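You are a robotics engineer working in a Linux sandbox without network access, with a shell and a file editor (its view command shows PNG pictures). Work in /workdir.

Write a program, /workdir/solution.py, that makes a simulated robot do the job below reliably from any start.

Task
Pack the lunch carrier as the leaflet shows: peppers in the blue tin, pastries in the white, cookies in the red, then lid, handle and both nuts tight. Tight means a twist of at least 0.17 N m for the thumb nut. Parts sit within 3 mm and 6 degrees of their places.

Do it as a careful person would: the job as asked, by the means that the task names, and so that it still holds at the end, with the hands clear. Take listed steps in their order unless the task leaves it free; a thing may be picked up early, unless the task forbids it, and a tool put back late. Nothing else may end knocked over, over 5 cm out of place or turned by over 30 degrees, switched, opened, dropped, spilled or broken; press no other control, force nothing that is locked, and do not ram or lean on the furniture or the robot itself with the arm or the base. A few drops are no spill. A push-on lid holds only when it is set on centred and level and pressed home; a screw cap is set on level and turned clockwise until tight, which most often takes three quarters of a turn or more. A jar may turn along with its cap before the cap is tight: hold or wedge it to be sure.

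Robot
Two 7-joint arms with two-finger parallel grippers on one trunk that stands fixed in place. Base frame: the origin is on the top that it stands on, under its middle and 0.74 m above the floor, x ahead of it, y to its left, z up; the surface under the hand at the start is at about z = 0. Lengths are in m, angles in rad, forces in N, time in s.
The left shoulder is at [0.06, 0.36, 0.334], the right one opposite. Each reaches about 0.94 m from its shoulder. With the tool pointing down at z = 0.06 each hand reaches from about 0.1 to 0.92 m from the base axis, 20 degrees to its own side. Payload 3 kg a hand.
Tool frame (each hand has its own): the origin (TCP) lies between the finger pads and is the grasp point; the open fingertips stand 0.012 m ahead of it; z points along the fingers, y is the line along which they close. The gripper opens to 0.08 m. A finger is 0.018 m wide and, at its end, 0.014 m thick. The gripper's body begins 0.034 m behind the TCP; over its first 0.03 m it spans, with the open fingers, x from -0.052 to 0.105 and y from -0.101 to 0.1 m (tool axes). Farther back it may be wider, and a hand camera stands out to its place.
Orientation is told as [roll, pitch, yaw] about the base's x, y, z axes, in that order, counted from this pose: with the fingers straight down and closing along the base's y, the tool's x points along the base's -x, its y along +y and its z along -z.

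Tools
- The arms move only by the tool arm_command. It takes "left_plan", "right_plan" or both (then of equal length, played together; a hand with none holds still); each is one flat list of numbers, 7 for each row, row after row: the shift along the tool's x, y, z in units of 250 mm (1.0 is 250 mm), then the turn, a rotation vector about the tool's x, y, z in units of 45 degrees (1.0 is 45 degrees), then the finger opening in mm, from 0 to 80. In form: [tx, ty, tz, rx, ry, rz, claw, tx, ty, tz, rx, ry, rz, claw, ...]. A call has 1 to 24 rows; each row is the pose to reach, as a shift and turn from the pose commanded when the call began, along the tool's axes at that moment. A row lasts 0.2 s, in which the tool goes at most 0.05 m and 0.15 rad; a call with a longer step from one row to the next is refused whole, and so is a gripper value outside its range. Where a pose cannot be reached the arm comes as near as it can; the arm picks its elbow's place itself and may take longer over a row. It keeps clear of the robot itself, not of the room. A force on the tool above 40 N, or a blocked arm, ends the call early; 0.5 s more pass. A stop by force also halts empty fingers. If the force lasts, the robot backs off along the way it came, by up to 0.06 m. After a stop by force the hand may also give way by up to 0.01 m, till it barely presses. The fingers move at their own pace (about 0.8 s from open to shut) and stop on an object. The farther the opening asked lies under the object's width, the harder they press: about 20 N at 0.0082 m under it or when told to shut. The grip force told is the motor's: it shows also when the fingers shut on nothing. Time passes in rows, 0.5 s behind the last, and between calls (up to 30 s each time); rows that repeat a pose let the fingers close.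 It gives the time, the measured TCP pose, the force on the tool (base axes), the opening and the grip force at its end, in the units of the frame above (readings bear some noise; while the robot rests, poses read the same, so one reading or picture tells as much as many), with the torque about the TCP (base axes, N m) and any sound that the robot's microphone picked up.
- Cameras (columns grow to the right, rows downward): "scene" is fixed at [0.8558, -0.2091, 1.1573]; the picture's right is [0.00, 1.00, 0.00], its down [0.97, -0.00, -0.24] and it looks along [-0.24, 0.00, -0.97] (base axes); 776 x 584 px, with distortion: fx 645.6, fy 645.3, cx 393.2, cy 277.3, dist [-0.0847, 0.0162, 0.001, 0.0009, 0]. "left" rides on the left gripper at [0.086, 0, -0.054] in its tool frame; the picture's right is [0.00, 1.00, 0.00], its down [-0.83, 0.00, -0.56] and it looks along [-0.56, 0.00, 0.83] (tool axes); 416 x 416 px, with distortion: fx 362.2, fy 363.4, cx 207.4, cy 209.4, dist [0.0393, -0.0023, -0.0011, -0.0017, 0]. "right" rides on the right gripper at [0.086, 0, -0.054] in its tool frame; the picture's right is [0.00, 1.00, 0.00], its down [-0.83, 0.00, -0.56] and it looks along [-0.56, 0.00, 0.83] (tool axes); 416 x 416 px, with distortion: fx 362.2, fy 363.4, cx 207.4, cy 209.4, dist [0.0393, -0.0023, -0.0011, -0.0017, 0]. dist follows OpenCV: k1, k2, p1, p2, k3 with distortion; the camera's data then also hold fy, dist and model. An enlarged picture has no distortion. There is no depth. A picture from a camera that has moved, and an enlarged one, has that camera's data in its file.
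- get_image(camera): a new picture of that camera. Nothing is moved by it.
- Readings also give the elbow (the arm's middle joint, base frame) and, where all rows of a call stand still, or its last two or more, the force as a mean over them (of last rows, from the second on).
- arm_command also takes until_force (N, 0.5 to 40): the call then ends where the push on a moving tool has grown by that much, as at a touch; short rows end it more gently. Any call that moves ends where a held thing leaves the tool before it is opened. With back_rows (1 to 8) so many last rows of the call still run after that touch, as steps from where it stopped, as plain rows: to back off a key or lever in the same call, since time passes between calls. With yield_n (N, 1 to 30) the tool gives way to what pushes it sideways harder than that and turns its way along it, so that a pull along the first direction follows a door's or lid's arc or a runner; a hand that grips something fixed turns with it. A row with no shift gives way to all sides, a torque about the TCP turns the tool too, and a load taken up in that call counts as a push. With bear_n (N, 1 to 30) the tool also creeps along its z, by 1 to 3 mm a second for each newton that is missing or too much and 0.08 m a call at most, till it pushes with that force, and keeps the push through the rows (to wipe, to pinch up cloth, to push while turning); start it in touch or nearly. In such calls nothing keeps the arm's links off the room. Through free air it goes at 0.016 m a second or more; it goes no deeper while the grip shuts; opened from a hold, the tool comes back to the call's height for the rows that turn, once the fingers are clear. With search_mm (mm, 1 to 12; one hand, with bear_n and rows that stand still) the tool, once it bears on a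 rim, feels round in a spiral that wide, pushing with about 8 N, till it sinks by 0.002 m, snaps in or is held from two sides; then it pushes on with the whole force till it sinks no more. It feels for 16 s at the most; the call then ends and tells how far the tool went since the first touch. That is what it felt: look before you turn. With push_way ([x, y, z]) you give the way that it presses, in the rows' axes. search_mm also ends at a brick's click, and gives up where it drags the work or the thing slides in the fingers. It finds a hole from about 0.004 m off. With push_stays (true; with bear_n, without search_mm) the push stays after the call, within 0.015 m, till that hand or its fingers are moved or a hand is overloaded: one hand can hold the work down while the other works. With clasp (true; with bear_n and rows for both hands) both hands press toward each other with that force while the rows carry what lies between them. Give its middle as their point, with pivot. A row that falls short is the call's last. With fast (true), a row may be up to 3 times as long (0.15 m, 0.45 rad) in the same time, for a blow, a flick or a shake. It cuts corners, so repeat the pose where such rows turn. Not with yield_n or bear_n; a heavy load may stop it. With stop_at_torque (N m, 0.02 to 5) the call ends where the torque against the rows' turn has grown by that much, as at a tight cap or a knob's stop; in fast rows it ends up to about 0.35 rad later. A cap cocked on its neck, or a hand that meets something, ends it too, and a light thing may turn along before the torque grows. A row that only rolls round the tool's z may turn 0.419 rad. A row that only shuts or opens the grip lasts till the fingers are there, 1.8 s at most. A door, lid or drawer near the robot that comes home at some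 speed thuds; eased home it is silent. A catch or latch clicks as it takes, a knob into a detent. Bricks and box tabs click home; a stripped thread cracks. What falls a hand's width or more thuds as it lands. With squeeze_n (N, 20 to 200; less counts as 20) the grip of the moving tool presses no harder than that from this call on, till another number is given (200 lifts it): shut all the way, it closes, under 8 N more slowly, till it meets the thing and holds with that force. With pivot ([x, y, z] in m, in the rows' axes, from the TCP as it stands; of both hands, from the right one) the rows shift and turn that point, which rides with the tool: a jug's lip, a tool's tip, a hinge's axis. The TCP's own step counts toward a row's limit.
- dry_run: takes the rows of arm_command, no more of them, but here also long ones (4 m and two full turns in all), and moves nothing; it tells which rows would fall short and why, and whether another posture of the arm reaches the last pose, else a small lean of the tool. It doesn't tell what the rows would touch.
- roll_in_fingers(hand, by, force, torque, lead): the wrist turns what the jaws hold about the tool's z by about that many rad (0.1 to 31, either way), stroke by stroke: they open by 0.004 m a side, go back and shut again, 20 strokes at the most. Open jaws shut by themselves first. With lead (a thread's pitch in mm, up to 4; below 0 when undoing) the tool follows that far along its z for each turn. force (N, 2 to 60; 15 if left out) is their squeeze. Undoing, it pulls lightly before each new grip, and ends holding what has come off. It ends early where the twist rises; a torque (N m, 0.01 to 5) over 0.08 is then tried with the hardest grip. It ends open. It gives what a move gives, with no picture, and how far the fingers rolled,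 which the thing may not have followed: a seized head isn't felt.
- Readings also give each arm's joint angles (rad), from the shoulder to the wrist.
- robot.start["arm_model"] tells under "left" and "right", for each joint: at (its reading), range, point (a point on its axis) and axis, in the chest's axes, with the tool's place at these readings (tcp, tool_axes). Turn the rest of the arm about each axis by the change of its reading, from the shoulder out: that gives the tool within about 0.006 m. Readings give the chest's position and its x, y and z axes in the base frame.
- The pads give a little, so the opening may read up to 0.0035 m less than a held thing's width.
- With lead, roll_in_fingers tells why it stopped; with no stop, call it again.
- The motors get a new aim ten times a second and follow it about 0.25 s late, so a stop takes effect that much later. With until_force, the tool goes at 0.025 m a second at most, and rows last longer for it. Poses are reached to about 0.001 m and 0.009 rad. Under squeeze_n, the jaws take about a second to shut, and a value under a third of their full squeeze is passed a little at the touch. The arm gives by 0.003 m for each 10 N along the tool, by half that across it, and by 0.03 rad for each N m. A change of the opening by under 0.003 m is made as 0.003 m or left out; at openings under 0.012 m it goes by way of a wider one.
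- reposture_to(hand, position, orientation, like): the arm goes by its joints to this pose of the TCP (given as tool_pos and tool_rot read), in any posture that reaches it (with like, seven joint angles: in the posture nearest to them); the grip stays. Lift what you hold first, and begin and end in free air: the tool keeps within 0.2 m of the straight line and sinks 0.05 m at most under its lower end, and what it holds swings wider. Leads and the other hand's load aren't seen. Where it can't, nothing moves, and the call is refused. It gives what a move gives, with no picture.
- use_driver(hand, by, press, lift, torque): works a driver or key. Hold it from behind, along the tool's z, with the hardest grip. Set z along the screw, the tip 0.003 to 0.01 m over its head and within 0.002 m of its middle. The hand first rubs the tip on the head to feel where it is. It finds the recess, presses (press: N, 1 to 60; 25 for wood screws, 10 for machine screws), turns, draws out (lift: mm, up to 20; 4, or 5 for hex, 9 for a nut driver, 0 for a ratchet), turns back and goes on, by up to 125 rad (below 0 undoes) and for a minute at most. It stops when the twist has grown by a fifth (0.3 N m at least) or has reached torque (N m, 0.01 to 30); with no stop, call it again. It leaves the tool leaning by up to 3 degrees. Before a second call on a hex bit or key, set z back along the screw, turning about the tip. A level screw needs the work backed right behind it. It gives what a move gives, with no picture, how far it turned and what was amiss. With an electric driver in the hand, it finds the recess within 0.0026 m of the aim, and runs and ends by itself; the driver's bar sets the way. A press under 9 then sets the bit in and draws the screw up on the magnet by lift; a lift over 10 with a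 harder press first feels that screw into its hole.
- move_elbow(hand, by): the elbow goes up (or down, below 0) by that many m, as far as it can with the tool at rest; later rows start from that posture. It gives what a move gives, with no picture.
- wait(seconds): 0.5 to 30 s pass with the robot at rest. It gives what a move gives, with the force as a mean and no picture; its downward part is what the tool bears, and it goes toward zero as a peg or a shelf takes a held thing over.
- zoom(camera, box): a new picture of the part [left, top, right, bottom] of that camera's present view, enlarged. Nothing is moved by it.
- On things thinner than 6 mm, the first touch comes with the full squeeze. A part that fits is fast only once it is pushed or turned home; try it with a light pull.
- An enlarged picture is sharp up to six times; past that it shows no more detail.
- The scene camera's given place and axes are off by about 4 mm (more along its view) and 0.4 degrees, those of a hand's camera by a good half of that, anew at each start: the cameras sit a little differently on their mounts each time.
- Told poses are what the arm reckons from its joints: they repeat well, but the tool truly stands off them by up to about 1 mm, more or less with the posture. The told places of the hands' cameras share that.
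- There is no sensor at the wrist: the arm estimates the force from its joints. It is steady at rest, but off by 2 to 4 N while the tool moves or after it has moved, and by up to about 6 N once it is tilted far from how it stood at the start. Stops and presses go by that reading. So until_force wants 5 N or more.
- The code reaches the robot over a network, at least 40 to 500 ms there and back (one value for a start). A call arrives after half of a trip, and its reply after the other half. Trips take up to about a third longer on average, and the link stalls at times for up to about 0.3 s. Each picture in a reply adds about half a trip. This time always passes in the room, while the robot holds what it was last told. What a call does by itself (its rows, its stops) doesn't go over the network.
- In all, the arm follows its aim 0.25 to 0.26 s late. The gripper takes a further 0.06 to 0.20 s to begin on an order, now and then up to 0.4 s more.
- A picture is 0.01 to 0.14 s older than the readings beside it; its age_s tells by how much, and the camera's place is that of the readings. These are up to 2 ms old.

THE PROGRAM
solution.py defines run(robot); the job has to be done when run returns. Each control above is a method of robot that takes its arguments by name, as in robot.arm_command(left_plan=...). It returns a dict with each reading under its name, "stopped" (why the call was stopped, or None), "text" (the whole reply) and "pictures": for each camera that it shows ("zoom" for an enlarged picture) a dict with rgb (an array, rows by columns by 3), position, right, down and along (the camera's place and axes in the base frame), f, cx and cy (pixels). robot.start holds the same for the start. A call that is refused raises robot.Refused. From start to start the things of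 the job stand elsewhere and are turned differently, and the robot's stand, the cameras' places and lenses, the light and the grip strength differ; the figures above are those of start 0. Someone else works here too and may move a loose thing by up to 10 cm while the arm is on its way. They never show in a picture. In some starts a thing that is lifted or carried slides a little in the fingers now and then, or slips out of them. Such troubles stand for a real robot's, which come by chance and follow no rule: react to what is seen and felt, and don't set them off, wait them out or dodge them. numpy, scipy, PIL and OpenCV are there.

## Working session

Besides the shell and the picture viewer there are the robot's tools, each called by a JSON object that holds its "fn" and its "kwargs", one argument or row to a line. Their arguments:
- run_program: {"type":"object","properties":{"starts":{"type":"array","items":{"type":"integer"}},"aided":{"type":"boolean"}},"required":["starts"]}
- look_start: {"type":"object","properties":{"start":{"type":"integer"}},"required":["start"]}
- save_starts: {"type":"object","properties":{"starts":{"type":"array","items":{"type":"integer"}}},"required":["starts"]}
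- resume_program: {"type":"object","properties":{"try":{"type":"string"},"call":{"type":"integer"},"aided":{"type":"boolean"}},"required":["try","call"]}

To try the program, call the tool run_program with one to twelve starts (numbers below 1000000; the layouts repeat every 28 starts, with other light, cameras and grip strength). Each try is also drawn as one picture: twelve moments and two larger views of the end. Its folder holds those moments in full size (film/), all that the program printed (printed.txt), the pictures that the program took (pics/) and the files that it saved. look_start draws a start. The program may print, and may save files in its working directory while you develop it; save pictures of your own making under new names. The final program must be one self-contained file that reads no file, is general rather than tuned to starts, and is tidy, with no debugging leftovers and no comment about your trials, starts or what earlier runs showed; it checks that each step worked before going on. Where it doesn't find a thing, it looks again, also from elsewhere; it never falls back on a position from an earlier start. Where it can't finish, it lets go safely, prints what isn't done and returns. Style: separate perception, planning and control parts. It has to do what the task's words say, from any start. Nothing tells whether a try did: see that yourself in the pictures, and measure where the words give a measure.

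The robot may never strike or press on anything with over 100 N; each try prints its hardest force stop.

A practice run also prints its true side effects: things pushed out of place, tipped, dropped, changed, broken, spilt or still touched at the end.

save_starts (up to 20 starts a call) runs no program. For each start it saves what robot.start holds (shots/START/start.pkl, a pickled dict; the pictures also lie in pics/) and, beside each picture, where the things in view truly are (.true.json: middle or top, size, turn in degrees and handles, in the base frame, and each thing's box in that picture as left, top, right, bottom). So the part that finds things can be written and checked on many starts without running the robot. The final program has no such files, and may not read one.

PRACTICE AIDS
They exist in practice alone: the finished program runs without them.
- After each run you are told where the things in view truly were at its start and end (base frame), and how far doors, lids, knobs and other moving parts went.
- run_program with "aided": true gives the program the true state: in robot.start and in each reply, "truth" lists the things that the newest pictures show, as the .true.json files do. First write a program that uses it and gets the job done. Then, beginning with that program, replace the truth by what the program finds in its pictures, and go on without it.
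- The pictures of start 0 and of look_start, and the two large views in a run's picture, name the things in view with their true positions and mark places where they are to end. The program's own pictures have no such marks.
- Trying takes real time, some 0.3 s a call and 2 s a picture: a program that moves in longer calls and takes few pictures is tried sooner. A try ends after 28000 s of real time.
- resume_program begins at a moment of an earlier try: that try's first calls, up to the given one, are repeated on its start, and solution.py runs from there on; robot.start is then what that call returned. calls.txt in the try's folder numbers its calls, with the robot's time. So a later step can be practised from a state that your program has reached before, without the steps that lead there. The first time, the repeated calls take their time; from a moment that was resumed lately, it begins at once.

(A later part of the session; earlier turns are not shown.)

```bash
cd /workdir && cat src/c_find.py
```

```text
# ======================================================================================================
# Perception: finding the parts on the table
# ======================================================================================================

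PAINTS = {  # ranges of hue, in degrees, and of saturation
    'blue': (195, 265, 0.2, 1), 'red': (-20, 17, 0.4, 1), 'green': (50, 110, 0.35, 1), 'baked': (17, 52, 0.48, 1),
    'brass': (26, 65, 0.33, 1), 'wood': (5, 40, 0.3, 1), 'paper': (-30, 70, 0, 0.33),
    'teal': (55, 225, 0, 0.36), 'pale': (-90, 270, 0, 0.33), 'steel': (-90, 270, 0, 0.38),
}
PAINT_SHARE = {'green': 0.45, 'brass': 0.4, 'teal': 0.45}  # a filling, glare or things on top hide much of these
SHADED = 0.7  # the least that a colour match counts for close under the hand, whose shadow changes the colours
CELL = 2 * MM
STRAY = 0.13  # how far round a spot a fallen part is looked for
CLEAR = 0.68  # the quality of a fit that leaves no doubt
OVERHEAD = View({'rgb': np.zeros((700, 700, 3), np.uint8), 'position': 5 * Z, 'right': Y, 'down': X, 'along': -Z,
                 'f': 5000, 'cx': 350, 'cy': 350})


def has_paint(colours, paint):
    low, high, dull, vivid = PAINTS[paint]
    hue, saturation, _ = cv2.split(cv2.cvtColor(colours.astype(np.float32) / 255, cv2.COLOR_RGB2HSV))
    return ((hue - low) % 360 <= high - low) & (dull <= saturation) & (saturation <= vivid)


def paint_match(body, views, scenery=()):
    """From 0 to 1, whether the body's main piece shows in its colour, and some of each smaller one does too."""
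    blinds = blinds_of([body], -0.35 * MM) + blinds_of([other for other in scenery if other is not body])
    match = 1.0
    for number, solid in enumerate(body.shape.solids):
        if not solid.paint:
            continue
        points, hits = body.pose(solid.skin[::len(solid.skin) // 90 + 1]), []
        for view in views:
            if number:
                seen = points[view.sees(points)]
            else:
                inset = points + 0.07 * (body.pose(solid.middle) - points)
                seen = inset[view.sees(inset + unit(view.camera.p - inset) * (0.1 * solid.radius + MM), blinds)]
            if len(seen):
                hits += list(has_paint(sample(view.rgb, view.project(seen)[None]), solid.paint)[0])
        share = np.mean(hits) if hits else 0.5
        match *= 0.65 + 0.35 * min(1, share / 0.08) if number else min(1, share / PAINT_SHARE.get(solid.paint, 0.7))
    return match


def edge_support(body, views, reach=3 * MM):
    """The share of the body's contour that has an edge near it."""
    strengths = [np.zeros(1)]
    for view in views:
        points, normals = contours(view, body)
        if len(points):
            span = max(2.0, reach * view.scale(body.centre))
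            offsets, peaks = edge_peaks(view, view.project(points), normals, span)
            strengths.append((peaks * np.exp(-0.5 * (offsets / span) ** 2)).max(1))
    return np.concatenate(strengths).mean()


def lug_support(tin, views, scenery=()):
    """The share of the contour of a tin's lugs that lies on an edge. Only they tell how the tin is turned."""
    strengths = [np.zeros(10)]
    for view in views:
        points, normals = contours(view, tin, blinds_of(scenery))
        on_lug = tin.shape.solids[0].distance(tin.pose.inverse()(points)) > 2 * MM
        if on_lug.any():
            span = max(1.2, 0.6 * MM * view.scale(tin.centre))
            offsets, peaks = edge_peaks(view, view.project(points[on_lug]), normals[on_lug], 2.5 * span)
            strengths.append((peaks * np.exp(-0.5 * (offsets / span) ** 2)).max(1))
    return np.concatenate(strengths).mean()


def turned_right(body, views, scenery=()):
    return body.kind not in TIN_HEIGHT or lug_support(body, views, scenery) > 0.25


def shows(body, views, scenery=(), least_paint=0.0):
    """Whether a fitted body is really there, by its edges and its colours."""
    return body.quality * max(least_paint, paint_match(body, views, scenery)) > PRESENT


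def edge_field(tones):
    """Each pixel's edge, as its strength and twice the angle of its normal."""
    slope = (cv2.Sobel(tones, -1, 0, 1) + 1j * cv2.Sobel(tones, -1, 1, 0)) / 4 / (tones[..., :1] + 50)
    square = (slope ** 2).sum(2)
    return square / (np.abs(square) + 0.11 ** 2)


def edge_phases(normals):
    return (normals[:, 1] + 1j * normals[:, 0]) ** 2


class Chart:
    """What some views show in level planes, on one grid."""

    def __init__(self, views):
        self.views = views
        seen = np.vstack([view.on_plane(view.size * [(0, 0), (0, 1), (1, 0), (1, 1)], 0)[:, :2] for view in views])
        low, high = np.maximum(seen.min(0), REACH_LOW), np.minimum(seen.max(0), REACH_HIGH)
        self.grid = np.stack(np.mgrid[low[0]:high[0]:CELL, low[1]:high[1]:CELL], -1)
        self.layers = {}

    def layer(self, z):
        """Each cell's edge, and its colour in each view."""
        z = round(z / (4 * MM)) * 4 * MM
        if z not in self.layers:
            points = np.c_[self.grid.reshape(-1, 2), np.full(self.grid[..., 0].size, z)]
            edges, count, colours = 0j, 0.0, []
            for view in self.views:
                pixels = view.project(points).reshape(self.grid.shape)
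                free = sample(view.free_area, pixels) > 0
                edges, count = edges + free * edge_field(sample(view.tones, pixels)), count + free
                colours.append((sample(view.rgb, pixels), free))
            self.layers[z] = (edges / np.maximum(count, 1.3)).astype(np.complex64), colours
        return self.layers[z]

    def response(self, body):
        """How well the outline of a body that stands at the origin matches, for each shift of it."""
        points, normals = contours(OVERHEAD, body)
        height = np.median(points[:, 2])
        level = np.abs(points[:, 2] - height) < 18 * MM
        phases = edge_phases(normals[level])
        weights = 1 / np.maximum((np.abs(phases[:, None] - phases) < 0.8).mean(1), 0.15)  # rare directions tell most
        cells = np.round(points[level, :2] / CELL).astype(int)
        half = np.abs(cells).max()
        kernel = np.zeros((2 * half + 1,) * 2, np.complex64)
        np.add.at(kernel, tuple((cells + half).T), phases * weights / weights.sum())
        edges = self.layer(height)[0]
        return sum(cv2.filter2D(part(edges), -1, part(kernel), borderType=cv2.BORDER_CONSTANT) for part in (np.real, np.imag))

    def painted(self, body):
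        """The cells round which the body's main colour shows."""
        solid = body.shape.solids[0]
        colours = self.layer(np.median(contours(OVERHEAD, body)[0][:, 2]))[1]
        shown = np.any([has_paint(colour, solid.paint) & free for colour, free in colours], axis=0)
        return cv2.blur(shown.astype(np.float32), (int(1.5 * min(solid.radius, 0.06) / CELL),) * 2) > 0.12

    def spots(self, sketches, count, known=()):
        """The best places at which one of the sketches matches, each with the sketches' order of merit there."""
        responses = np.array([self.response(sketch) for sketch in sketches])
        best = responses.max(0)
        peaks = np.argwhere((best == cv2.dilate(best, np.ones((15, 15)))) & (best > 0.1) & self.painted(sketches[0]))
        spots = [(np.r_[self.grid[peak], 0], np.argsort(-responses[(slice(None), *peak)]))
                 for peak in sorted(map(tuple, peaks), key=lambda peak: -best[peak])]
        middle = sketches[0].centre
        free = (spot for spot in spots if all(body.distance(middle + spot[0])[0] > 0 for body in known))
        return list(itertools.islice(free, count))


def rest_height(body, mats):
    """How far the body must rise to rest on the table and the mats."""
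    points = np.vstack([body.skin, body.pose(circle(body.shape.foot, 0))])
    ground = np.zeros(len(points))
    for mat in mats:
        ground[mat.distance(np.c_[points[:, :2], np.full(len(points), MAT_TOP / 2 * MM)]) < 0] = MAT_TOP * MM
    return (ground - points[:, 2]).max()


def mat_edge(body, mats):
    """The direction of a mat's edge that the body may have tipped over; None if there is no such edge."""
    for mat in mats:
        local = mat.pose.inverse()(body.centre)
        beyond = np.abs(local[:2]) - mat.shape.solids[0].points.max(0)[:2]
        if 0 < beyond.max() < body.shape.radius:
            return np.cross(Z, mat.pose.R[:, beyond.argmax()] * np.sign(local[beyond.argmax()]))
    return None


def at_rest(body, mats):
    """The body as it would lie at its place: upright things stand flat, or tip over a mat's edge."""
    def dropped(rotation):
        trial = body.at(Pose(body.centre - rotation @ body.shape.centre, rotation))
        return trial.at(trial.pose.raised(rest_height(trial, mats)))

    if body.fallen:
        level = unit(np.cross(Z, body.pose.R[:, 2]))
        return dropped(turn(level, FALLEN_TILT.get(body.kind, np.pi / 2) - body.pose.tilt) @ body.pose.R)
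    upright, edge = shortest_turn(body.pose.R[:, 2], Z) @ body.pose.R, mat_edge(body, mats)
    leans = [np.eye(3)] if edge is None else [turn(edge, angle) for angle in np.arange(0, 40, 1.5) * DEG]
    return min((dropped(lean @ upright) for lean in leans), key=lambda trial: trial.centre[2])


def refit(body, views, mats, scenery=(), reach=6 * MM, least_paint=0.0):
    """The body, fitted to the views as a thing that lies on the table or, with `mats` None, as high and as tilted
    as it is. Its quality covers edges and colours."""
    for span in (reach, 2.5 * MM):
        body = body.at(body.pose) if mats is None else at_rest(body, mats)
        flat = body.pose.tilt < 0.5 * DEG and mat_edge(body, mats or ()) is None
        sway = 0.02 if flat else min(8, 3 * MM / body.shape.radius / DEG)
        fit([body], views, [belief((20, 20, 0.05 + sway / 6), (sway, sway, 20))], span, scenery)
    body.quality *= max(least_paint, paint_match(body, views, scenery))
    return body


def fit_placed(part, base, views, scenery):
    """Fit a part that should sit in its place, along with what it sits on.

    The shadow in a tin can draw a free fit off, so food counts as flat unless it matches clearly better at a slant.
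    """
    flat = [part.at(part.pose), base.at(base.pose)]
    fit_well([part, base], views, [LOOSE, STANDING], 3.5 * MM, scenery)
    if part.kind in FOODS:
        fit_well(flat, views, [LYING, STANDING], 3.5 * MM, scenery)
        if flat[0].quality > 0.8 * part.quality:
            return flat
    return part, base


def attitudes(kind):
    """The ways in which a part may lie on the table."""
    def spun(first, last, step, tipped=np.eye(3)):
        return [turn(Z, yaw * DEG) @ tipped for yaw in np.arange(first, last, step)]

    if kind in FIXTURES:
        return spun(-14, 15, 2)
    if kind == 'pepper':
        return spun(0, 1, 1) + spun(0, 360, 30, turn(Y, FALLEN_TILT[kind]))
    if kind == 'nut':
        return spun(0, 1, 1) + spun(0, 180, 20, turn(Y, FALLEN_TILT[kind]))
    if kind == 'handle':
        return spun(0, 180, 5) + spun(0, 360, 5, turn(X, FALLEN_TILT[kind]))
    return spun(0, 180, 7.5) if kind == 'frame' else spun(0, 1, 1)


def seeing(views, body):
    return [view for view in views if view.sees(body.skin[::25]).mean() > (0.1 if body.kind in FIXTURES else 0.5)]


def likeness(body, views):
    return edge_support(body, views) * paint_match(body, views)


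def doubted(body, views):
    """A nut seldom lies on its side, and all its rings then match any one straight edge. Its outline has to bear it out."""
    if body.kind == 'nut' and body.fallen:
        bare = Body(body.kind, body.pose, shape=replace(body.shape, edges=[]))
        body.quality *= 0.75 * min(1, edge_support(bare, views, MM) / 0.7) ** 2
    return body


def settle(guess, views, mats):
    """Fit a guess; then, with its middle known, try the other ways in which it may lie there."""
    body = refit(guess, views, mats)
    if body.kind in TIN_HEIGHT:
        rivals = [body.at(body.pose.spun(angle)) for angle in np.arange(0, 180, 2) * DEG]
        return refit(max(rivals, key=lambda rival: lug_support(rival, views)), views, mats, reach=2.5 * MM)
    rivals = [body.at(Pose(body.centre - rotation @ body.shape.centre, rotation)) for rotation in attitudes(body.kind)]
    rivals = sorted(rivals, key=lambda rival: -likeness(rival, views))[:3] if len(rivals) > 1 else []
    fitted = [body] + [refit(rival, views, mats) for rival in rivals]
    return max((doubted(body, views) for body in fitted), key=lambda body: body.quality)


def candidates(chart, kind, count, mats, known):
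    """Fitted guesses of where things of a kind lie."""
    sketches = [Body(kind, Pose(-rotation @ SHAPES[kind].centre, rotation)) for rotation in attitudes(kind)]
    raised = MAT_TOP / 2 * MM if mats else 0
    sketches = [sketch.at(sketch.pose.raised(rest_height(sketch, []) + raised)) for sketch in sketches]
    oblong = kind in (*FIXTURES, 'handle')  # these match at many places along any straight edge
    shortlist = []
    for shift, order in chart.spots(sketches, 40 if oblong else 3 * count + 3, known):
        guesses = [sketches[k].at(sketches[k].pose.shifted(shift)) for k in order[:2 if oblong else None]]
        views = seeing(chart.views, guesses[0])
        doubtful = min((mat.distance(shift)[0] for mat in mats), default=0) > 20 * MM  # it may be a pattern on the floor
        if len(views) > doubtful and paint_match(guesses[0], views) > 0.25:
            for guess in guesses:
                guess.quality = likeness(guess, views)
            shortlist.append((sorted(guesses, key=lambda guess: -guess.quality), views))
    shortlist.sort(key=lambda entry: -entry[0][0].quality)
    return [max((refit(guess, views, mats) for guess in guesses), key=lambda body: body.quality) if oblong
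            else settle(guesses[0], views, mats) for guesses, views in shortlist[:count + 3]]


def overlap(a, b):
    return min(a.distance(b.centre)[0], b.distance(a.centre)[0]) < 0 or np.linalg.norm(a.centre - b.centre) < 20 * MM


def find(views, wanted, mats=(), known=(), phantoms=()):
    """Bodies for the wanted kinds, each given with its count. Where guesses compete, the better one wins."""
    chart, found = Chart(views), []
    guesses = [(body, count) for kind, count in wanted.items() if count
               for body in candidates(chart, kind, count, mats, known)]
    for body, count in sorted(guesses, key=lambda guess: -guess[0].quality):
        rivals = (*known, *found, *(other for other in phantoms if other.kind == body.kind))
        free = not any(overlap(body, other) for other in rivals)
        if free and body.quality > PRESENT and sum(other.kind == body.kind for other in found) < count:
            found.append(body)
    return found


def find_leaflet(views, mats):
    """The leaflet, or None. Its foot is a straight edge that no mat accounts for; slid along that, its ends are found."""
    def merit(guess):
        clear = all(mat.distance(guess.skin).min() > 8 * MM for mat in mats)
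        return clear and likeness(guess, views)

    sketches = [Body('leaflet', Pose(R=rotation)) for rotation in attitudes('leaflet')]
    guesses = [Body('leaflet', sketches[order[0]].pose.shifted(shift)) for shift, order in Chart(views).spots(sketches, 80)]
    if not any(map(merit, guesses)):
        return None
    foot = refit(max(guesses, key=merit), views, ())
    slid = [foot.at(foot.pose @ Pose(Y * shift)) for shift in np.arange(-0.3, 0.3, 4 * MM)]
    found = refit(max(slid, key=merit), views, ())
    return found if found.quality > PRESENT else None


def find_again(views, part, whole):
    """The pose of a part of the carrier, wherever the whole of it has been moved to; None if it is not seen."""
    sketches = [Pose(Z * part.pose.p[2], rotation) for rotation in attitudes('frame')]
    guesses = []
    for shift, _ in Chart(views).spots([part.at(sketches[0])], 5):
        placed = [whole.at(sketch.shifted(shift)) for sketch in sketches]
        showing = seeing(views, part.at(placed[0].pose))
        if showing and paint_match(part.at(placed[0].pose), showing) > 0.25:
            guess = max(placed, key=lambda body: edge_support(body, showing))
            for reach in (6 * MM, 2.5 * MM):
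                fit([guess], showing, [RESTING], reach)
            guesses.append((guess.quality * paint_match(part.at(guess.pose), showing), guess.pose))
    quality, pose = max(guesses, key=lambda entry: entry[0], default=(0, None))
    return pose if quality > PRESENT else None


def slants(kind):
    """Rotations that come near to any way in which a part may come to rest after a fall, but for a round part's spin."""
    if kind == 'handle':
        angles = itertools.product(np.arange(0, 180, 7.5), (0, -12, 12), (0, -30, 30, -62, 62, -94, 94))
        return Rotation.from_euler('ZYX', list(angles), degrees=True).as_matrix()
    step = 9 * MM / min(SHAPES[kind].radius, TIN_OUTSIDE * MM)
    tilts = np.arange(0, (40 if kind == 'lid' else 95) * DEG + step / 2, step)
    return [turn(Z, yaw) @ turn(Y, tilt) for tilt in tilts
            for yaw in np.linspace(0, 2 * np.pi, int(2 * np.pi * abs(np.sin(tilt)) / step) + 1, endpoint=False)]


def lodgings(views, kind, spot, others):
    """The points near a spot at which a part may rest on the table or on other things, and where its colour shows."""
    shape, step = SHAPES[kind], np.clip(SHAPES[kind].radius / 4, 4 * MM, 8 * MM)
    span = np.arange(-STRAY, STRAY, step)
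    points = corners((spot[0] + span) / MM, (spot[1] + span) / MM, np.arange(6, 200, step / MM))
    size = min(shape.radius, 40 * MM)
    low, high = (Terrain(others, margin).under(points) for margin in (2 * MM, size))
    points = points[(low + 4 * MM < points[:, 2]) & (points[:, 2] < high + 1.5 * size)]
    for other in others:
        points = points[np.linalg.norm(points - other.centre, axis=1) > 20 * MM * (other.kind == kind)]
    colours, sights = np.zeros((2, len(points)))
    for view in views:
        painted = has_paint(view.rgb, shape.solids[0].paint).astype(np.float32)
        painted = cv2.blur(painted, (int(size * view.scale(spot)),) * 2)
        seen = view.sees(points, blinds_of(others, -3 * MM))
        colours += seen * np.concatenate([sample(painted, part[None])[0] for part in
                                          np.array_split(view.project(points), len(points) // 30000 + 1)])
        sights += seen
    return points[colours > (0.2 if kind == 'handle' else 0.45) * np.maximum(sights, 1)]


def rough_matches(views, kind, centres):
    """Guesses of a part with its middle at one of some points, at the slants where its outline matches best."""
    shape, middle, guesses = SHAPES[kind], np.median(centres, axis=0), []
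    if kind in TIN_HEIGHT:
        shape = replace(shape, solids=shape.solids[:1], edges=shape.edges[:1], round=True)
    fields = [edge_field(view.tones) * view.free_area for view in views]
    fields = [cv2.GaussianBlur(np.dstack([field.real, field.imag]), (0, 0), min(shape.radius / 8, 3 * MM) * view.scale(middle))
              for field, view in zip(fields, views)]
    for rotation in slants(kind):
        sketch, scores = Body(kind, Pose(middle - rotation @ shape.centre, rotation), shape=shape), 0.0
        for view, field in zip(views, fields):
            points, normals = (part[::len(part) // 50 + 1] for part in contours(view, sketch, whole=True))
            pixels = view.project((points + (centres - middle)[:, None]).reshape(-1, 3)).reshape(len(centres), -1, 2)
            scores += (sample(field, pixels) @ (1, 1j) / edge_phases(normals)).real.mean(1)
        guesses += [(scores[k], sketch.at(sketch.pose.shifted(centres[k] - middle))) for k in np.argsort(-scores)[:3]]
    kept = []
    for _, guess in sorted(guesses, key=lambda entry: -entry[0]):
        if len(kept) < 24 and sum(np.linalg.norm(guess.centre - body.centre) < shape.radius for body in kept) < 12:
            kept.append(guess)
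    return kept


def find_astray(views, kind, spot, others):
    """A part that has come to rest near a spot, at any slant and on anything; None if there is none."""
    centres, found = lodgings(views, kind, spot, others), []
    for body in rough_matches(views, kind, centres[::len(centres) // 6000 + 1]) if len(centres) else ():
        for reach in (7 * MM, 2.5 * MM):
            fit([body], views, [LOOSE], reach, others)
        shown, whole = (sum(len(contours(view, body, blinds_of(others), whole)[0]) for view in views) for whole in (False, True))
        body.quality *= paint_match(body, views, others) * min(1, shown / whole / 0.6)
        if body.pose.tilt < 105 * DEG and not any(overlap(body, other) for other in others if other.kind == kind):
            found.append(body)
    best = max(found, key=lambda body: body.quality * (1 - 0.1 * body.pose.tilt), default=None)
    if best and kind in TIN_HEIGHT:
        spins = [Body(kind, best.pose.spun(angle)) for angle in np.arange(0, 180, 2) * DEG]
        best = refit(max(spins, key=lambda tin: lug_support(tin, views, others)), views, None, others, 2.5 * MM)
    return best if best and best.quality > CERTAIN else None


class Table:
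    """What is known of the things on the table. The carrier is its frame, followed by what has been packed."""

    def __init__(self):
        self.fixtures, self.loose, self.carrier = [], [], []
        self.phantoms = []  # parts that were thought to be seen, but weren't there at a closer look

    @property
    def mats(self):
        return [body for body in self.fixtures if body.kind in MATS]

    @property
    def frame(self):
        return self.carrier[0]

    @property
    def top(self):
        """The topmost tin of the carrier, or its bare frame."""
        return [body for body in self.carrier if body is self.frame or body.kind in TIN_HEIGHT][-1]

    def bodies(self, but=None):
        return [body for body in self.fixtures + self.loose + self.carrier if body is not but]

    def whole(self, part, but=None):
        """The carrier without its food, as one body with the pose of one of its parts."""
        return united(part, *(body for body in self.carrier if body.kind not in FOODS and body not in (part, but)))

    def lodges(self, body):
        """Whether a loose part rests on other things, and not just on the table."""
        resting = at_rest(body, self.mats)
        propped = body.centre[2] > resting.centre[2] + 8 * MM or body.pose.gap(resting.pose)[1] > 14 * DEG
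        return propped or np.linalg.norm((body.centre - self.frame.centre)[:2]) < TIN_OUTSIDE * MM

    def lacks(self, kind):
        return sum(body.kind == kind for body in self.loose + self.carrier) < PARTS[kind]

    def follow(self, part, pose):
        """Slide and turn the carrier on the table, so that one of its parts comes to the pose."""
        rotation = turn(Z, wrap(pose.yaw - part.pose.yaw, np.pi))
        change = Pose((pose.p - rotation @ part.pose.p) * (1, 1, 0), rotation)
        for body in self.carrier:
            body.pose = change @ body.pose

    def locate_fixtures(self, views):
        """Find the mats and the leaflet, unless they are known. Returns whether all of them are."""
        if len(self.fixtures) < len(FIXTURES):
            self.fixtures = find(views, dict.fromkeys(MATS, 1))
            self.fixtures += filter(None, [find_leaflet(views, self.mats)])
        return len(self.fixtures) == len(FIXTURES)

    def locate_carrier(self, views):
        """Find the carrier. Returns whether it was found."""
        top = self.top if self.carrier else Body('frame', Pose())
        pose = find_again(views, top, self.whole(top))
        if pose and self.carrier:
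            self.follow(top, pose)
        elif pose:
            self.carrier = [top.at(pose.levelled(0))]
        return bool(pose)

    def locate_part(self, views, kind, spot, but=None):
        """A part near a spot, other than the known ones: flat on the table, unless it clearly matches better at a slant."""
        others = self.bodies(but)
        lying = next(iter(find(views, {kind: 1}, self.mats, [body for body in others if body not in self.mats])), None)
        if lying and lying.quality > CLEAR:
            return lying
        astray = find_astray(views, kind, spot, others)
        return astray if astray and (not lying or astray.quality > 1.2 * lying.quality and self.lodges(astray)) else lying

    def locate_parts(self, views):
        """Find the parts that lie on the table. Returns whether all parts are accounted for."""
        lodged = [body for body in self.loose if self.lodges(body)]
        wanted = {kind: count - sum(body.kind == kind for body in self.carrier + lodged) for kind, count in PARTS.items()}
        known = self.carrier + lodged + [body for body in self.fixtures if body.kind == 'leaflet']
        self.loose = lodged + find(views, wanted, self.mats, known, self.phantoms)
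        return len(self.loose) - len(lodged) == sum(wanted.values())
```

```bash
cd /workdir && cat src/d_plan.py
```

```text
# ======================================================================================================
# Planning: routes and viewpoints
# ======================================================================================================

ROW_SHIFT, ROW_TURN, ROW_ROLL = 0.045, 0.135, 0.4  # the most that a row may do
HEADROOM = 15 * MM
SECOND_CHOICE = 8.0  # the charge, comparable to seconds, for using the arm that is less well placed
HIDDEN = 12.0  # that for a viewpoint with something in its line of sight


def attitude(heading, lean=0.0):
    """Tool axes for a hand whose camera faces along the heading; a positive lean swings the camera up."""
    return turn(Z, heading) @ turn(Y, lean) @ DOWN


def heading_of(tool):
    return Pose(R=tool.R @ DOWN).yaw


def eye_pose(target, distance, heading, slant):
    """The tool pose from which the camera looks at the target, by `slant` off the vertical."""
    axes = attitude(heading, CAMERA_TILT - slant)
    return Pose(target - distance * axes @ CAMERA.R[:, 2] - axes @ CAMERA_AT, axes)


def duration(start, goal):
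    """About how many seconds an arm takes from one posture to another."""
    return 0.2 * max(np.linalg.norm(goal.tool.p - start.tool.p) / ROW_SHIFT, abs(goal.joints[6] - start.joints[6]) / ROW_TURN)


def straight(start, *goals, pace=1.0):
    """Rows along straight lines through the goals."""
    route = []
    for goal in goals:
        distance, angle = start.gap(goal)
        count = int(max(distance / ROW_SHIFT, angle / ROW_TURN) / pace) + 1
        route += [start.toward(goal, (k + 1) / count) for k in range(count)]
        start = goal
    return route


def sweep(start, goal, swing, count):
    """Poses from the start to the goal, with the heading swung by the given angle on the way."""
    unswung = goal.turned(turn(Z, -swing))
    return [start.toward(unswung, share).turned(turn(Z, swing * share)) for share in np.linspace(0, 1, count + 1)]


def transit(arm, goal, terrain):
    """Rows that take an arm from its last aim to the goal: over the terrain and no higher, and within easy reach."""
    start, swing = arm.aim, arm.swing(goal)
    distance, angle = start.gap(goal.turned(turn(Z, -swing)))
    poses = sweep(start, goal, swing, int(max(distance / 0.02, (angle + abs(swing)) / 0.12)) + 1)
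    poses[1:-1] = [arm.posture(pose).eased for pose in poses[1:-1]]
    needed = np.array([pose.p[2] + max(0, HEADROOM - terrain.gap(arm.hull(pose))) for pose in poses])
    needed = np.maximum(needed, np.maximum(np.r_[needed[1:], 0], np.r_[0, needed[:-1]]) - 5 * MM)
    apart = np.abs(np.arange(len(poses))[:, None] - np.arange(len(poses)))
    needed = (needed - apart * 0.025).max(1)
    heights = np.minimum(np.maximum.accumulate(needed), np.maximum.accumulate(needed[::-1])[::-1])
    raised = [Pose((*pose.p[:2], height), pose.R) for pose, height in zip(poses, heights)]
    raised[1:-1] = [arm.posture(pose).eased for pose in raised[1:-1]]
    route, fine = [start], straight(start, *raised, goal, pace=0.2)
    for pose, following in zip(fine, fine[1:]):
        distance, angle = route[-1].gap(following)
        if distance > ROW_SHIFT or angle > ROW_TURN:
            route.append(pose)
    return route[1:] + [goal]


def viewpoints(arms, bodies, target, distance, slant, headings, offsets=(0,)):
    """Poses that look at a target from some offsets of one of the headings (in degrees), and the arm to take them.

    The easiest series is chosen, and begins at its nearer end. The first arm is preferred.
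    """
    terrain, options = Terrain(bodies, 15 * MM), []
    for arm, heading in itertools.product(arms, headings):
        postures = [arm.posture(eye_pose(target, distance, (heading + offset) * DEG, slant * DEG)) for offset in offsets]
        cost = SECOND_CHOICE * arms.index(arm)
        for posture in postures:
            sight = np.linspace(target, posture.tool(CAMERA_AT), 20)[6:]
            cost += posture.strain + terrain.cost(arm.hull(posture.tool)) + HIDDEN * (terrain.gap(sight) < -20 * MM)
        for series in (postures, postures[::-1]):
            way = sum(map(duration, [arm.posture(arm.tool)] + series, series))
            options.append((cost + way, arm, [posture.tool for posture in series]))
    return min(options, key=lambda option: option[0])[1:]


# ======================================================================================================
# Planning: the places on the carrier, and grips
# ======================================================================================================

SEATS = {'blue tin': 4.3, 'white tin': 54.2, 'red tin': 92.2, 'lid': 122.0, 'handle': 148.0, 'nut': 151.8}
THREAD_START, PITCH = 158.0, 1.0
QUADRANTS = [(22.7, 22.7), (-22.7, -22.7), (-22.7, 22.7), (22.7, -22.7)]
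FILLINGS = {  # each tin's food, and the places in it
    'blue tin': ('pepper', QUADRANTS),
    'white tin': ('pastry', [(27.7, 0), (-27.7, 0)]),
    'red tin': ('cookie', QUADRANTS),
}
HEADINGS = np.arange(0, 360, 15) * DEG
FOOD_YAWS = np.array([0, -10, 10, -20, 20, -30, 30]) * DEG
FOOD_DROP = 24 * MM  # the most that food may fall into its place, where the fingers can't follow it down
NUT_YAWS = np.array([0, 180, -25, 25, 155, 205]) * DEG
STROKE = 110 * DEG  # how far the fingers can turn a nut beside the handle


@dataclass(eq=False)
class Place:
    """Where a part belongs, in millimetres over the frame or over the topmost tin, and its possible yaws there."""
    kind: str
    spot: tuple
    yaws: tuple
    on_tin: bool = False

    @property
    def drop(self):
        return FOOD_DROP if self.kind in FOODS else 0.0

    def base(self, table):
        return table.top if self.on_tin else table.frame

    def poses(self, table):
        return [self.base(table).pose @ Pose(np.array(self.spot) * MM, turn(Z, yaw)) for yaw in self.yaws]

    def height(self, table):
        return self.poses(table)[0].p[2]

    def entry(self, table):
        """The height of the part's base at which it meets the rods, or the lid its tin."""
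        if self.kind == 'lid':
            return self.height(table) + TIN_FOOT * MM
        return (ROD_TOP - TIN_HEIGHT.get(self.kind, LUG_BOTTOM) + LUG_BOTTOM) * MM

    def taken(self, table):
        return any(body.kind == self.kind and self.error(table, body)[0] < 15 * MM for body in table.carrier)

    def nearest(self, table, pose):
        return min(self.poses(table), key=lambda target: target.gap(pose)[1])

    def error(self, table, body):
        """How far a body is from this place, and by what angle."""
        target = self.nearest(table, body.pose)
        angle = body.pose.tilt if body.shape.round else target.gap(body.pose)[1]
        return np.linalg.norm(target(body.shape.centre) - body.centre), angle


def leaflet_order():
    """All places, in the order in which the leaflet fills them, and grouped by the kind of part.

    A food's x points to the middle of its tin. A nut's place is where it stops on its rod before it is turned.
    """
    both_ways, groups = (0, np.pi), []
    for tin, (food, spots) in FILLINGS.items():
        groups.append([Place(tin, (0, 0, SEATS[tin]), both_ways)])
        groups.append([Place(food, (x, y, TIN_FLOOR), bearing((-x, -y)) + FOOD_YAWS, on_tin=True) for x, y in spots])
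    groups.append([Place('lid', (0, 0, SEATS['lid'] - SEATS['red tin']), HEADINGS, on_tin=True)])
    groups.append([Place('handle', (0, 0, SEATS['handle']), both_ways)])
    return groups + [[Place('nut', (side * ROD_X, 0, THREAD_START), NUT_YAWS) for side in SIDES]]


@dataclass
class Hold:
    """How a part is held, in millimetres and degrees."""
    width: float
    claw: float  # the opening to ask for; food is soft or brittle, and is barely squeezed
    height: float  # of the TCP over the part's base
    inset: float = 0.0  # of the TCP toward the tin's middle, so that the fingertips clear its wall
    lean: float = 0.0  # of the hand toward the tin's middle, so that it clears the rods


HOLDS = {
    'pepper': Hold(39, 35, 33, 6.2, 13), 'pastry': Hold(50, 47, 21, 7, 6), 'cookie': Hold(40, 36, 16.5, 6, 6),
    'nut': Hold(24.6, 0, 15.5), 'lid': Hold(25.4, 0, 28.5), 'handle': Hold(15.5, 0, 36.2),
    **{name: Hold(8, 0, height - 5) for name, height in TIN_HEIGHT.items()},
}


@dataclass
class Grip:
    """The tool's pose in a part's frame, the part's width there, and how much less this grip is liked."""
    pose: Pose
    width: float
    cost: float = 0.0
    play: float = 13 * MM

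    @property
    def wide(self):
        """The opening on the way to the part."""
        return min(self.width + self.play, 80 * MM)

    @property
    def slack(self):
        """The opening that just lets go of the part."""
        return self.width + 2.7 * MM


def usual_grips(kind):
    """The grips by which a part is put into the carrier; for round parts, those at one heading."""
    hold = HOLDS[kind]
    point, width = Z * hold.height * MM, hold.width * MM
    if kind in TIN_HEIGHT:
        wall = (TIN_INSIDE + TIN_OUTSIDE) / 2 * MM * Y
        return [Grip(Pose(point + side * wall + Z * abs(lean) / 16 * MM, attitude(heading, lean * DEG)), width, abs(lean) / 3)
                for lean in (0, -16, 16, -30, 30) for side in SIDES for heading in (0, np.pi)]
    if kind == 'handle':
        return [Grip(Pose(point, turn(X, roll * DEG) @ attitude(heading)), width, abs(roll) / 8)
                for roll in (0, -12, 12, -24, 24) for heading in (0, np.pi)]
    if kind in FOODS:
        point, lean = point + X * hold.inset * MM, hold.lean * DEG
        return [Grip(Pose(point, attitude(heading, sign * lean)), width, flipped + cramped, play * MM)
                for heading, sign, flipped in ((0, 1, 0), (np.pi, -1, 2)) for play, cramped in ((13, 0), (4, 9))]
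    return [Grip(Pose(point, DOWN), width)]


def righting_grips(body, offsets=((0, 0), (3, 3), (6, 7))):
    """Grips that close along the level axis about which a fallen part must turn to stand.

    The offsets move the grip toward the part's top and away from the table.
    """
    height, width = (24, 72) if body.kind == 'handle' else (HOLDS[body.kind].height * 0.73, HOLDS[body.kind].width)
    up = body.pose.R.T @ Z
    away = turn(Z, np.sign(up[1]) * np.pi / 2 if body.kind == 'handle' else bearing(up))
    leans = np.arange(0, body.pose.tilt + 2 * DEG, 4 * DEG)
    return [Grip(Pose(away @ (raised, 0, height + along) * MM, away @ turn(Y, lean) @ turn(Z, flip) @ DOWN),
                 width * MM, raised / 4)
            for lean, flip, (along, raised) in itertools.product(leans, (0, np.pi), offsets)]


def cramped_grips(body):
    """Slanted, shallow and narrow variants of the plain grips, good enough to move a part out of a tight corner."""
    if body.fallen:
        plain = sorted(righting_grips(body, [(2, 3.5)]), key=lambda grip: (body.pose.R @ grip.pose.R)[2, 2])[:2]
    elif body.kind in TIN_HEIGHT:
        plain = [Grip(Pose(R=turn(Z, angle * DEG)) @ grip.pose, grip.width, abs(angle) / 30)
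                 for grip in usual_grips(body.kind)[:4] for angle in (0, -45, 45)]
    else:
        hold = HOLDS[body.kind]
        plain = [Grip(Pose(Z * hold.height * MM, attitude(heading)), hold.width * MM)
                 for heading in (0, np.pi)[:1 if body.shape.round else 2]]
    variants = itertools.product(plain, (0, -16, 16, -32, 32), (0, -4, 4), (0, 3, 5.8), (13, 5))
    return [Grip(grip.pose @ Pose(np.array([aside, 0, -back]) * MM, turn(Y, lean * DEG)), grip.width,
                 grip.cost + abs(lean) / 16 + abs(aside) / 4 + back + (13 - play) / 4, play * MM)
            for grip, lean, aside, back, play in variants]


class Room:
    """Judges how much room the hand has among some bodies when it comes straight down."""
    MARGINS, COSTS, CLEARANCE = (7 * MM, 4 * MM, 2 * MM), (0.0, 1.5, 5.0), 1.2 * MM

    def __init__(self, bodies):
        self.terrains = [Terrain(bodies, margin) for margin in self.MARGINS]
        self.rough = Terrain(bodies, 12 * MM)

    def cost(self, points):
        """Nothing for ample room, more for less, and infinity where the points don't fit."""
        fits = (cost for cost, terrain in zip(self.COSTS, self.terrains) if terrain.gap(points) > self.CLEARANCE)
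        return next(fits, np.inf)

    def effort(self, arm, posture, swings=()):
        """The charge for the arm's links and joints as it comes down to a posture, and swings the hand there."""
        passed = [posture.tool.raised(0.09), *(posture.tool.spun(swing) for swing in swings)]
        return self.rough.cost(posture.skin) + max(posture.strain, *(arm.posture(tool).strain for tool in passed))

    def rise(self, points):
        """How far the points must rise to fit."""
        return max(0.0, self.CLEARANCE - self.terrains[-1].gap(points))


@dataclass
class Transfer:
    """One way to move a part: with which arm and grip, from where, and to where."""
    arm: object
    grip: Grip
    origin: Pose
    target: Pose

    @property
    def pick(self):
        return self.origin @ self.grip.pose

    @property
    def release(self):
        return self.target @ self.grip.pose


def transfers(arms, body, grips, targets, others, tried=(), drop=0.0, swings=()):
    """The ways to bring a body to a target, or to at most `drop` over it, that leave room for the hand. Best first.

    At the target, the hand must be able to turn by the swings, and should not hide the part from the other hand's camera.
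    Ways like those that have been tried are liked less.
    """
    room, own = Room(others), Room([body])
    origins = [body.pose.spun(angle) for angle in HEADINGS] if body.shape.round and not body.fallen else [body.pose]

    def worn(arm, tool):
        return 4.0 * sum(way.arm is arm and all(np.less(tool.gap(pose), (15 * MM, 25 * DEG)))
                         for way in tried for pose in (way.pick, way.release))

    def picks(arm, grip):
        now = arm.posture(arm.tool)
        for origin in origins:
            tool = origin @ grip.pose
            hand = tool(hand_skin(grip.wide))
            cost = SECOND_CHOICE * arms.index(arm) + grip.cost + room.cost(hand) + own.cost(hand)
            if cost < np.inf:
                posture = arm.posture(tool)
                yield cost + worn(arm, tool) + room.effort(arm, posture) + duration(now, posture), origin, posture

    def releases(arm, grip):
        for number, target in enumerate(targets):
            tool = target @ grip.pose
            hand = tool(hand_skin(grip.slack if drop else grip.wide))
            rise = room.rise(hand)
            if rise <= drop:
                posture = arm.posture(tool.raised(rise))
                cost = room.cost(hand + Z * (rise + 1e-4)) + rise / (4 * MM) + (0.4 * number if drop else 0)
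                hiding = max(0.0, arm.sign * (target.p - tool.p)[1] - 20 * MM) / (4 * MM)
                yield cost + hiding + worn(arm, tool) + room.effort(arm, posture, swings), target, posture

    def possible(options):
        return [option for option in options if option[0] < np.inf]

    starts = [(arm, grip, possible(picks(arm, grip))) for arm in arms for grip in grips]
    starts = sorted((start for start in starts if start[2]), key=lambda start: min(option[0] for option in start[2]))
    whole = ((arm, grip, firsts, possible(releases(arm, grip))) for arm, grip, firsts in starts)
    ways = [(first + second + duration(start, end), Transfer(arm, grip, origin, target))
            for arm, grip, firsts, seconds in itertools.islice((entry for entry in whole if entry[3]), 24)
            for (first, origin, start), (second, target, end) in itertools.product(firsts, seconds)]
    return [way for _, way in sorted(ways, key=lambda entry: entry[0])]


def handiest(arms, body, poses, others):
    """Of some poses in which a fallen part might be laid down, those from which it can best be stood up."""
    room = Room(others)
    grips = [grip for grip in righting_grips(body)
             if (poses[0] @ grip.pose)(hand_skin(grip.wide))[:, 2].min() > (MAT_TOP + 2) * MM]
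    grips = sorted(grips, key=lambda grip: grip.pose.R[2, 2])[:10]

    def cost(arm, pose, grip):
        tool = pose @ grip.pose
        hand = grip.cost + room.cost(tool(hand_skin(grip.wide)))
        return hand + room.effort(arm, arm.posture(tool)) if hand < np.inf else hand

    costs = np.array([min(cost(arm, pose, grip) for arm in arms for grip in grips) for pose in poses])
    return [pose for pose, cost in zip(poses, costs) if cost < costs.min() + 3]


def release_pose(arm, target, carrier):
    """The tool pose at which to let go of food: as deep as the opened fingers fit, if need be a little off the wall."""
    terrain, options = Terrain(carrier, 1.5 * MM), []
    for inward in (0, 0.6 * MM, 1.2 * MM):
        tool = arm.bringing(target @ Pose(X * inward))
        rise = max(0, -terrain.gap(tool(hand_skin(arm.transfer.grip.slack)))) + Room.CLEARANCE
        options.append((rise + 12 * inward, tool.raised(rise)))
    return min(options, key=lambda option: option[0])[1]


def free_poses(table, body, useful=None):
    """Poses in which a part may be put down on a mat, upright or fallen as it is now, with nothing near it.

    The spots are preferred that pass a test of being useful, are roomy, far from tall things, and near the part.
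    """
    radius = body.shape.radius + 5 * MM
    spots = np.vstack([mat.pose(corners(*(np.linspace(-reach, reach, 7) for reach in
                                          (mat.shape.solids[0].points.max(0)[:2] - radius) / MM), (MAT_TOP,)))
                       for mat in table.mats])
    skins = np.vstack([other.skin[::5] for other in table.bodies(but=body) if other not in table.mats])
    room, off_tall, off_body = (np.linalg.norm(spots[:, None, :2] - points[:, :2], axis=2).min(1)
                                for points in (skins, skins[skins[:, 2] > 0.1], body.centre[None]))
    merit = np.minimum(room, radius + 60 * MM) + 0.3 * np.minimum(off_tall, 0.18) - 0.12 * np.abs(off_body - 0.1)
    spots = [spots[k] for k in np.argsort(-merit) if room[k] > radius + 15 * MM]
    spots = useful and list(itertools.islice(filter(useful, spots), 6)) or spots[:6]
    return [at_rest(body.at(Pose(spot, turn(Z, yaw) @ body.pose.R)), table.mats).pose
            for spot in spots for yaw in HEADINGS[::2]]


def return_pose(arm, table):
    """Where to put an arm's load down again: where it came from, unless a free spot is much easier for the hand."""
    room, part = Room(table.bodies()), arm.load.at(arm.transfer.origin)

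    def cost(target):
        tool = arm.bringing(target)
        hand = room.cost(tool(hand_skin(arm.transfer.grip.wide)) + Z * 2 * MM)
        return hand + room.effort(arm, arm.posture(tool)) + (0 if target is part.pose else SECOND_CHOICE)

    return min(([] if table.lodges(part) else [part.pose]) + free_poses(table, part), key=cost)
```

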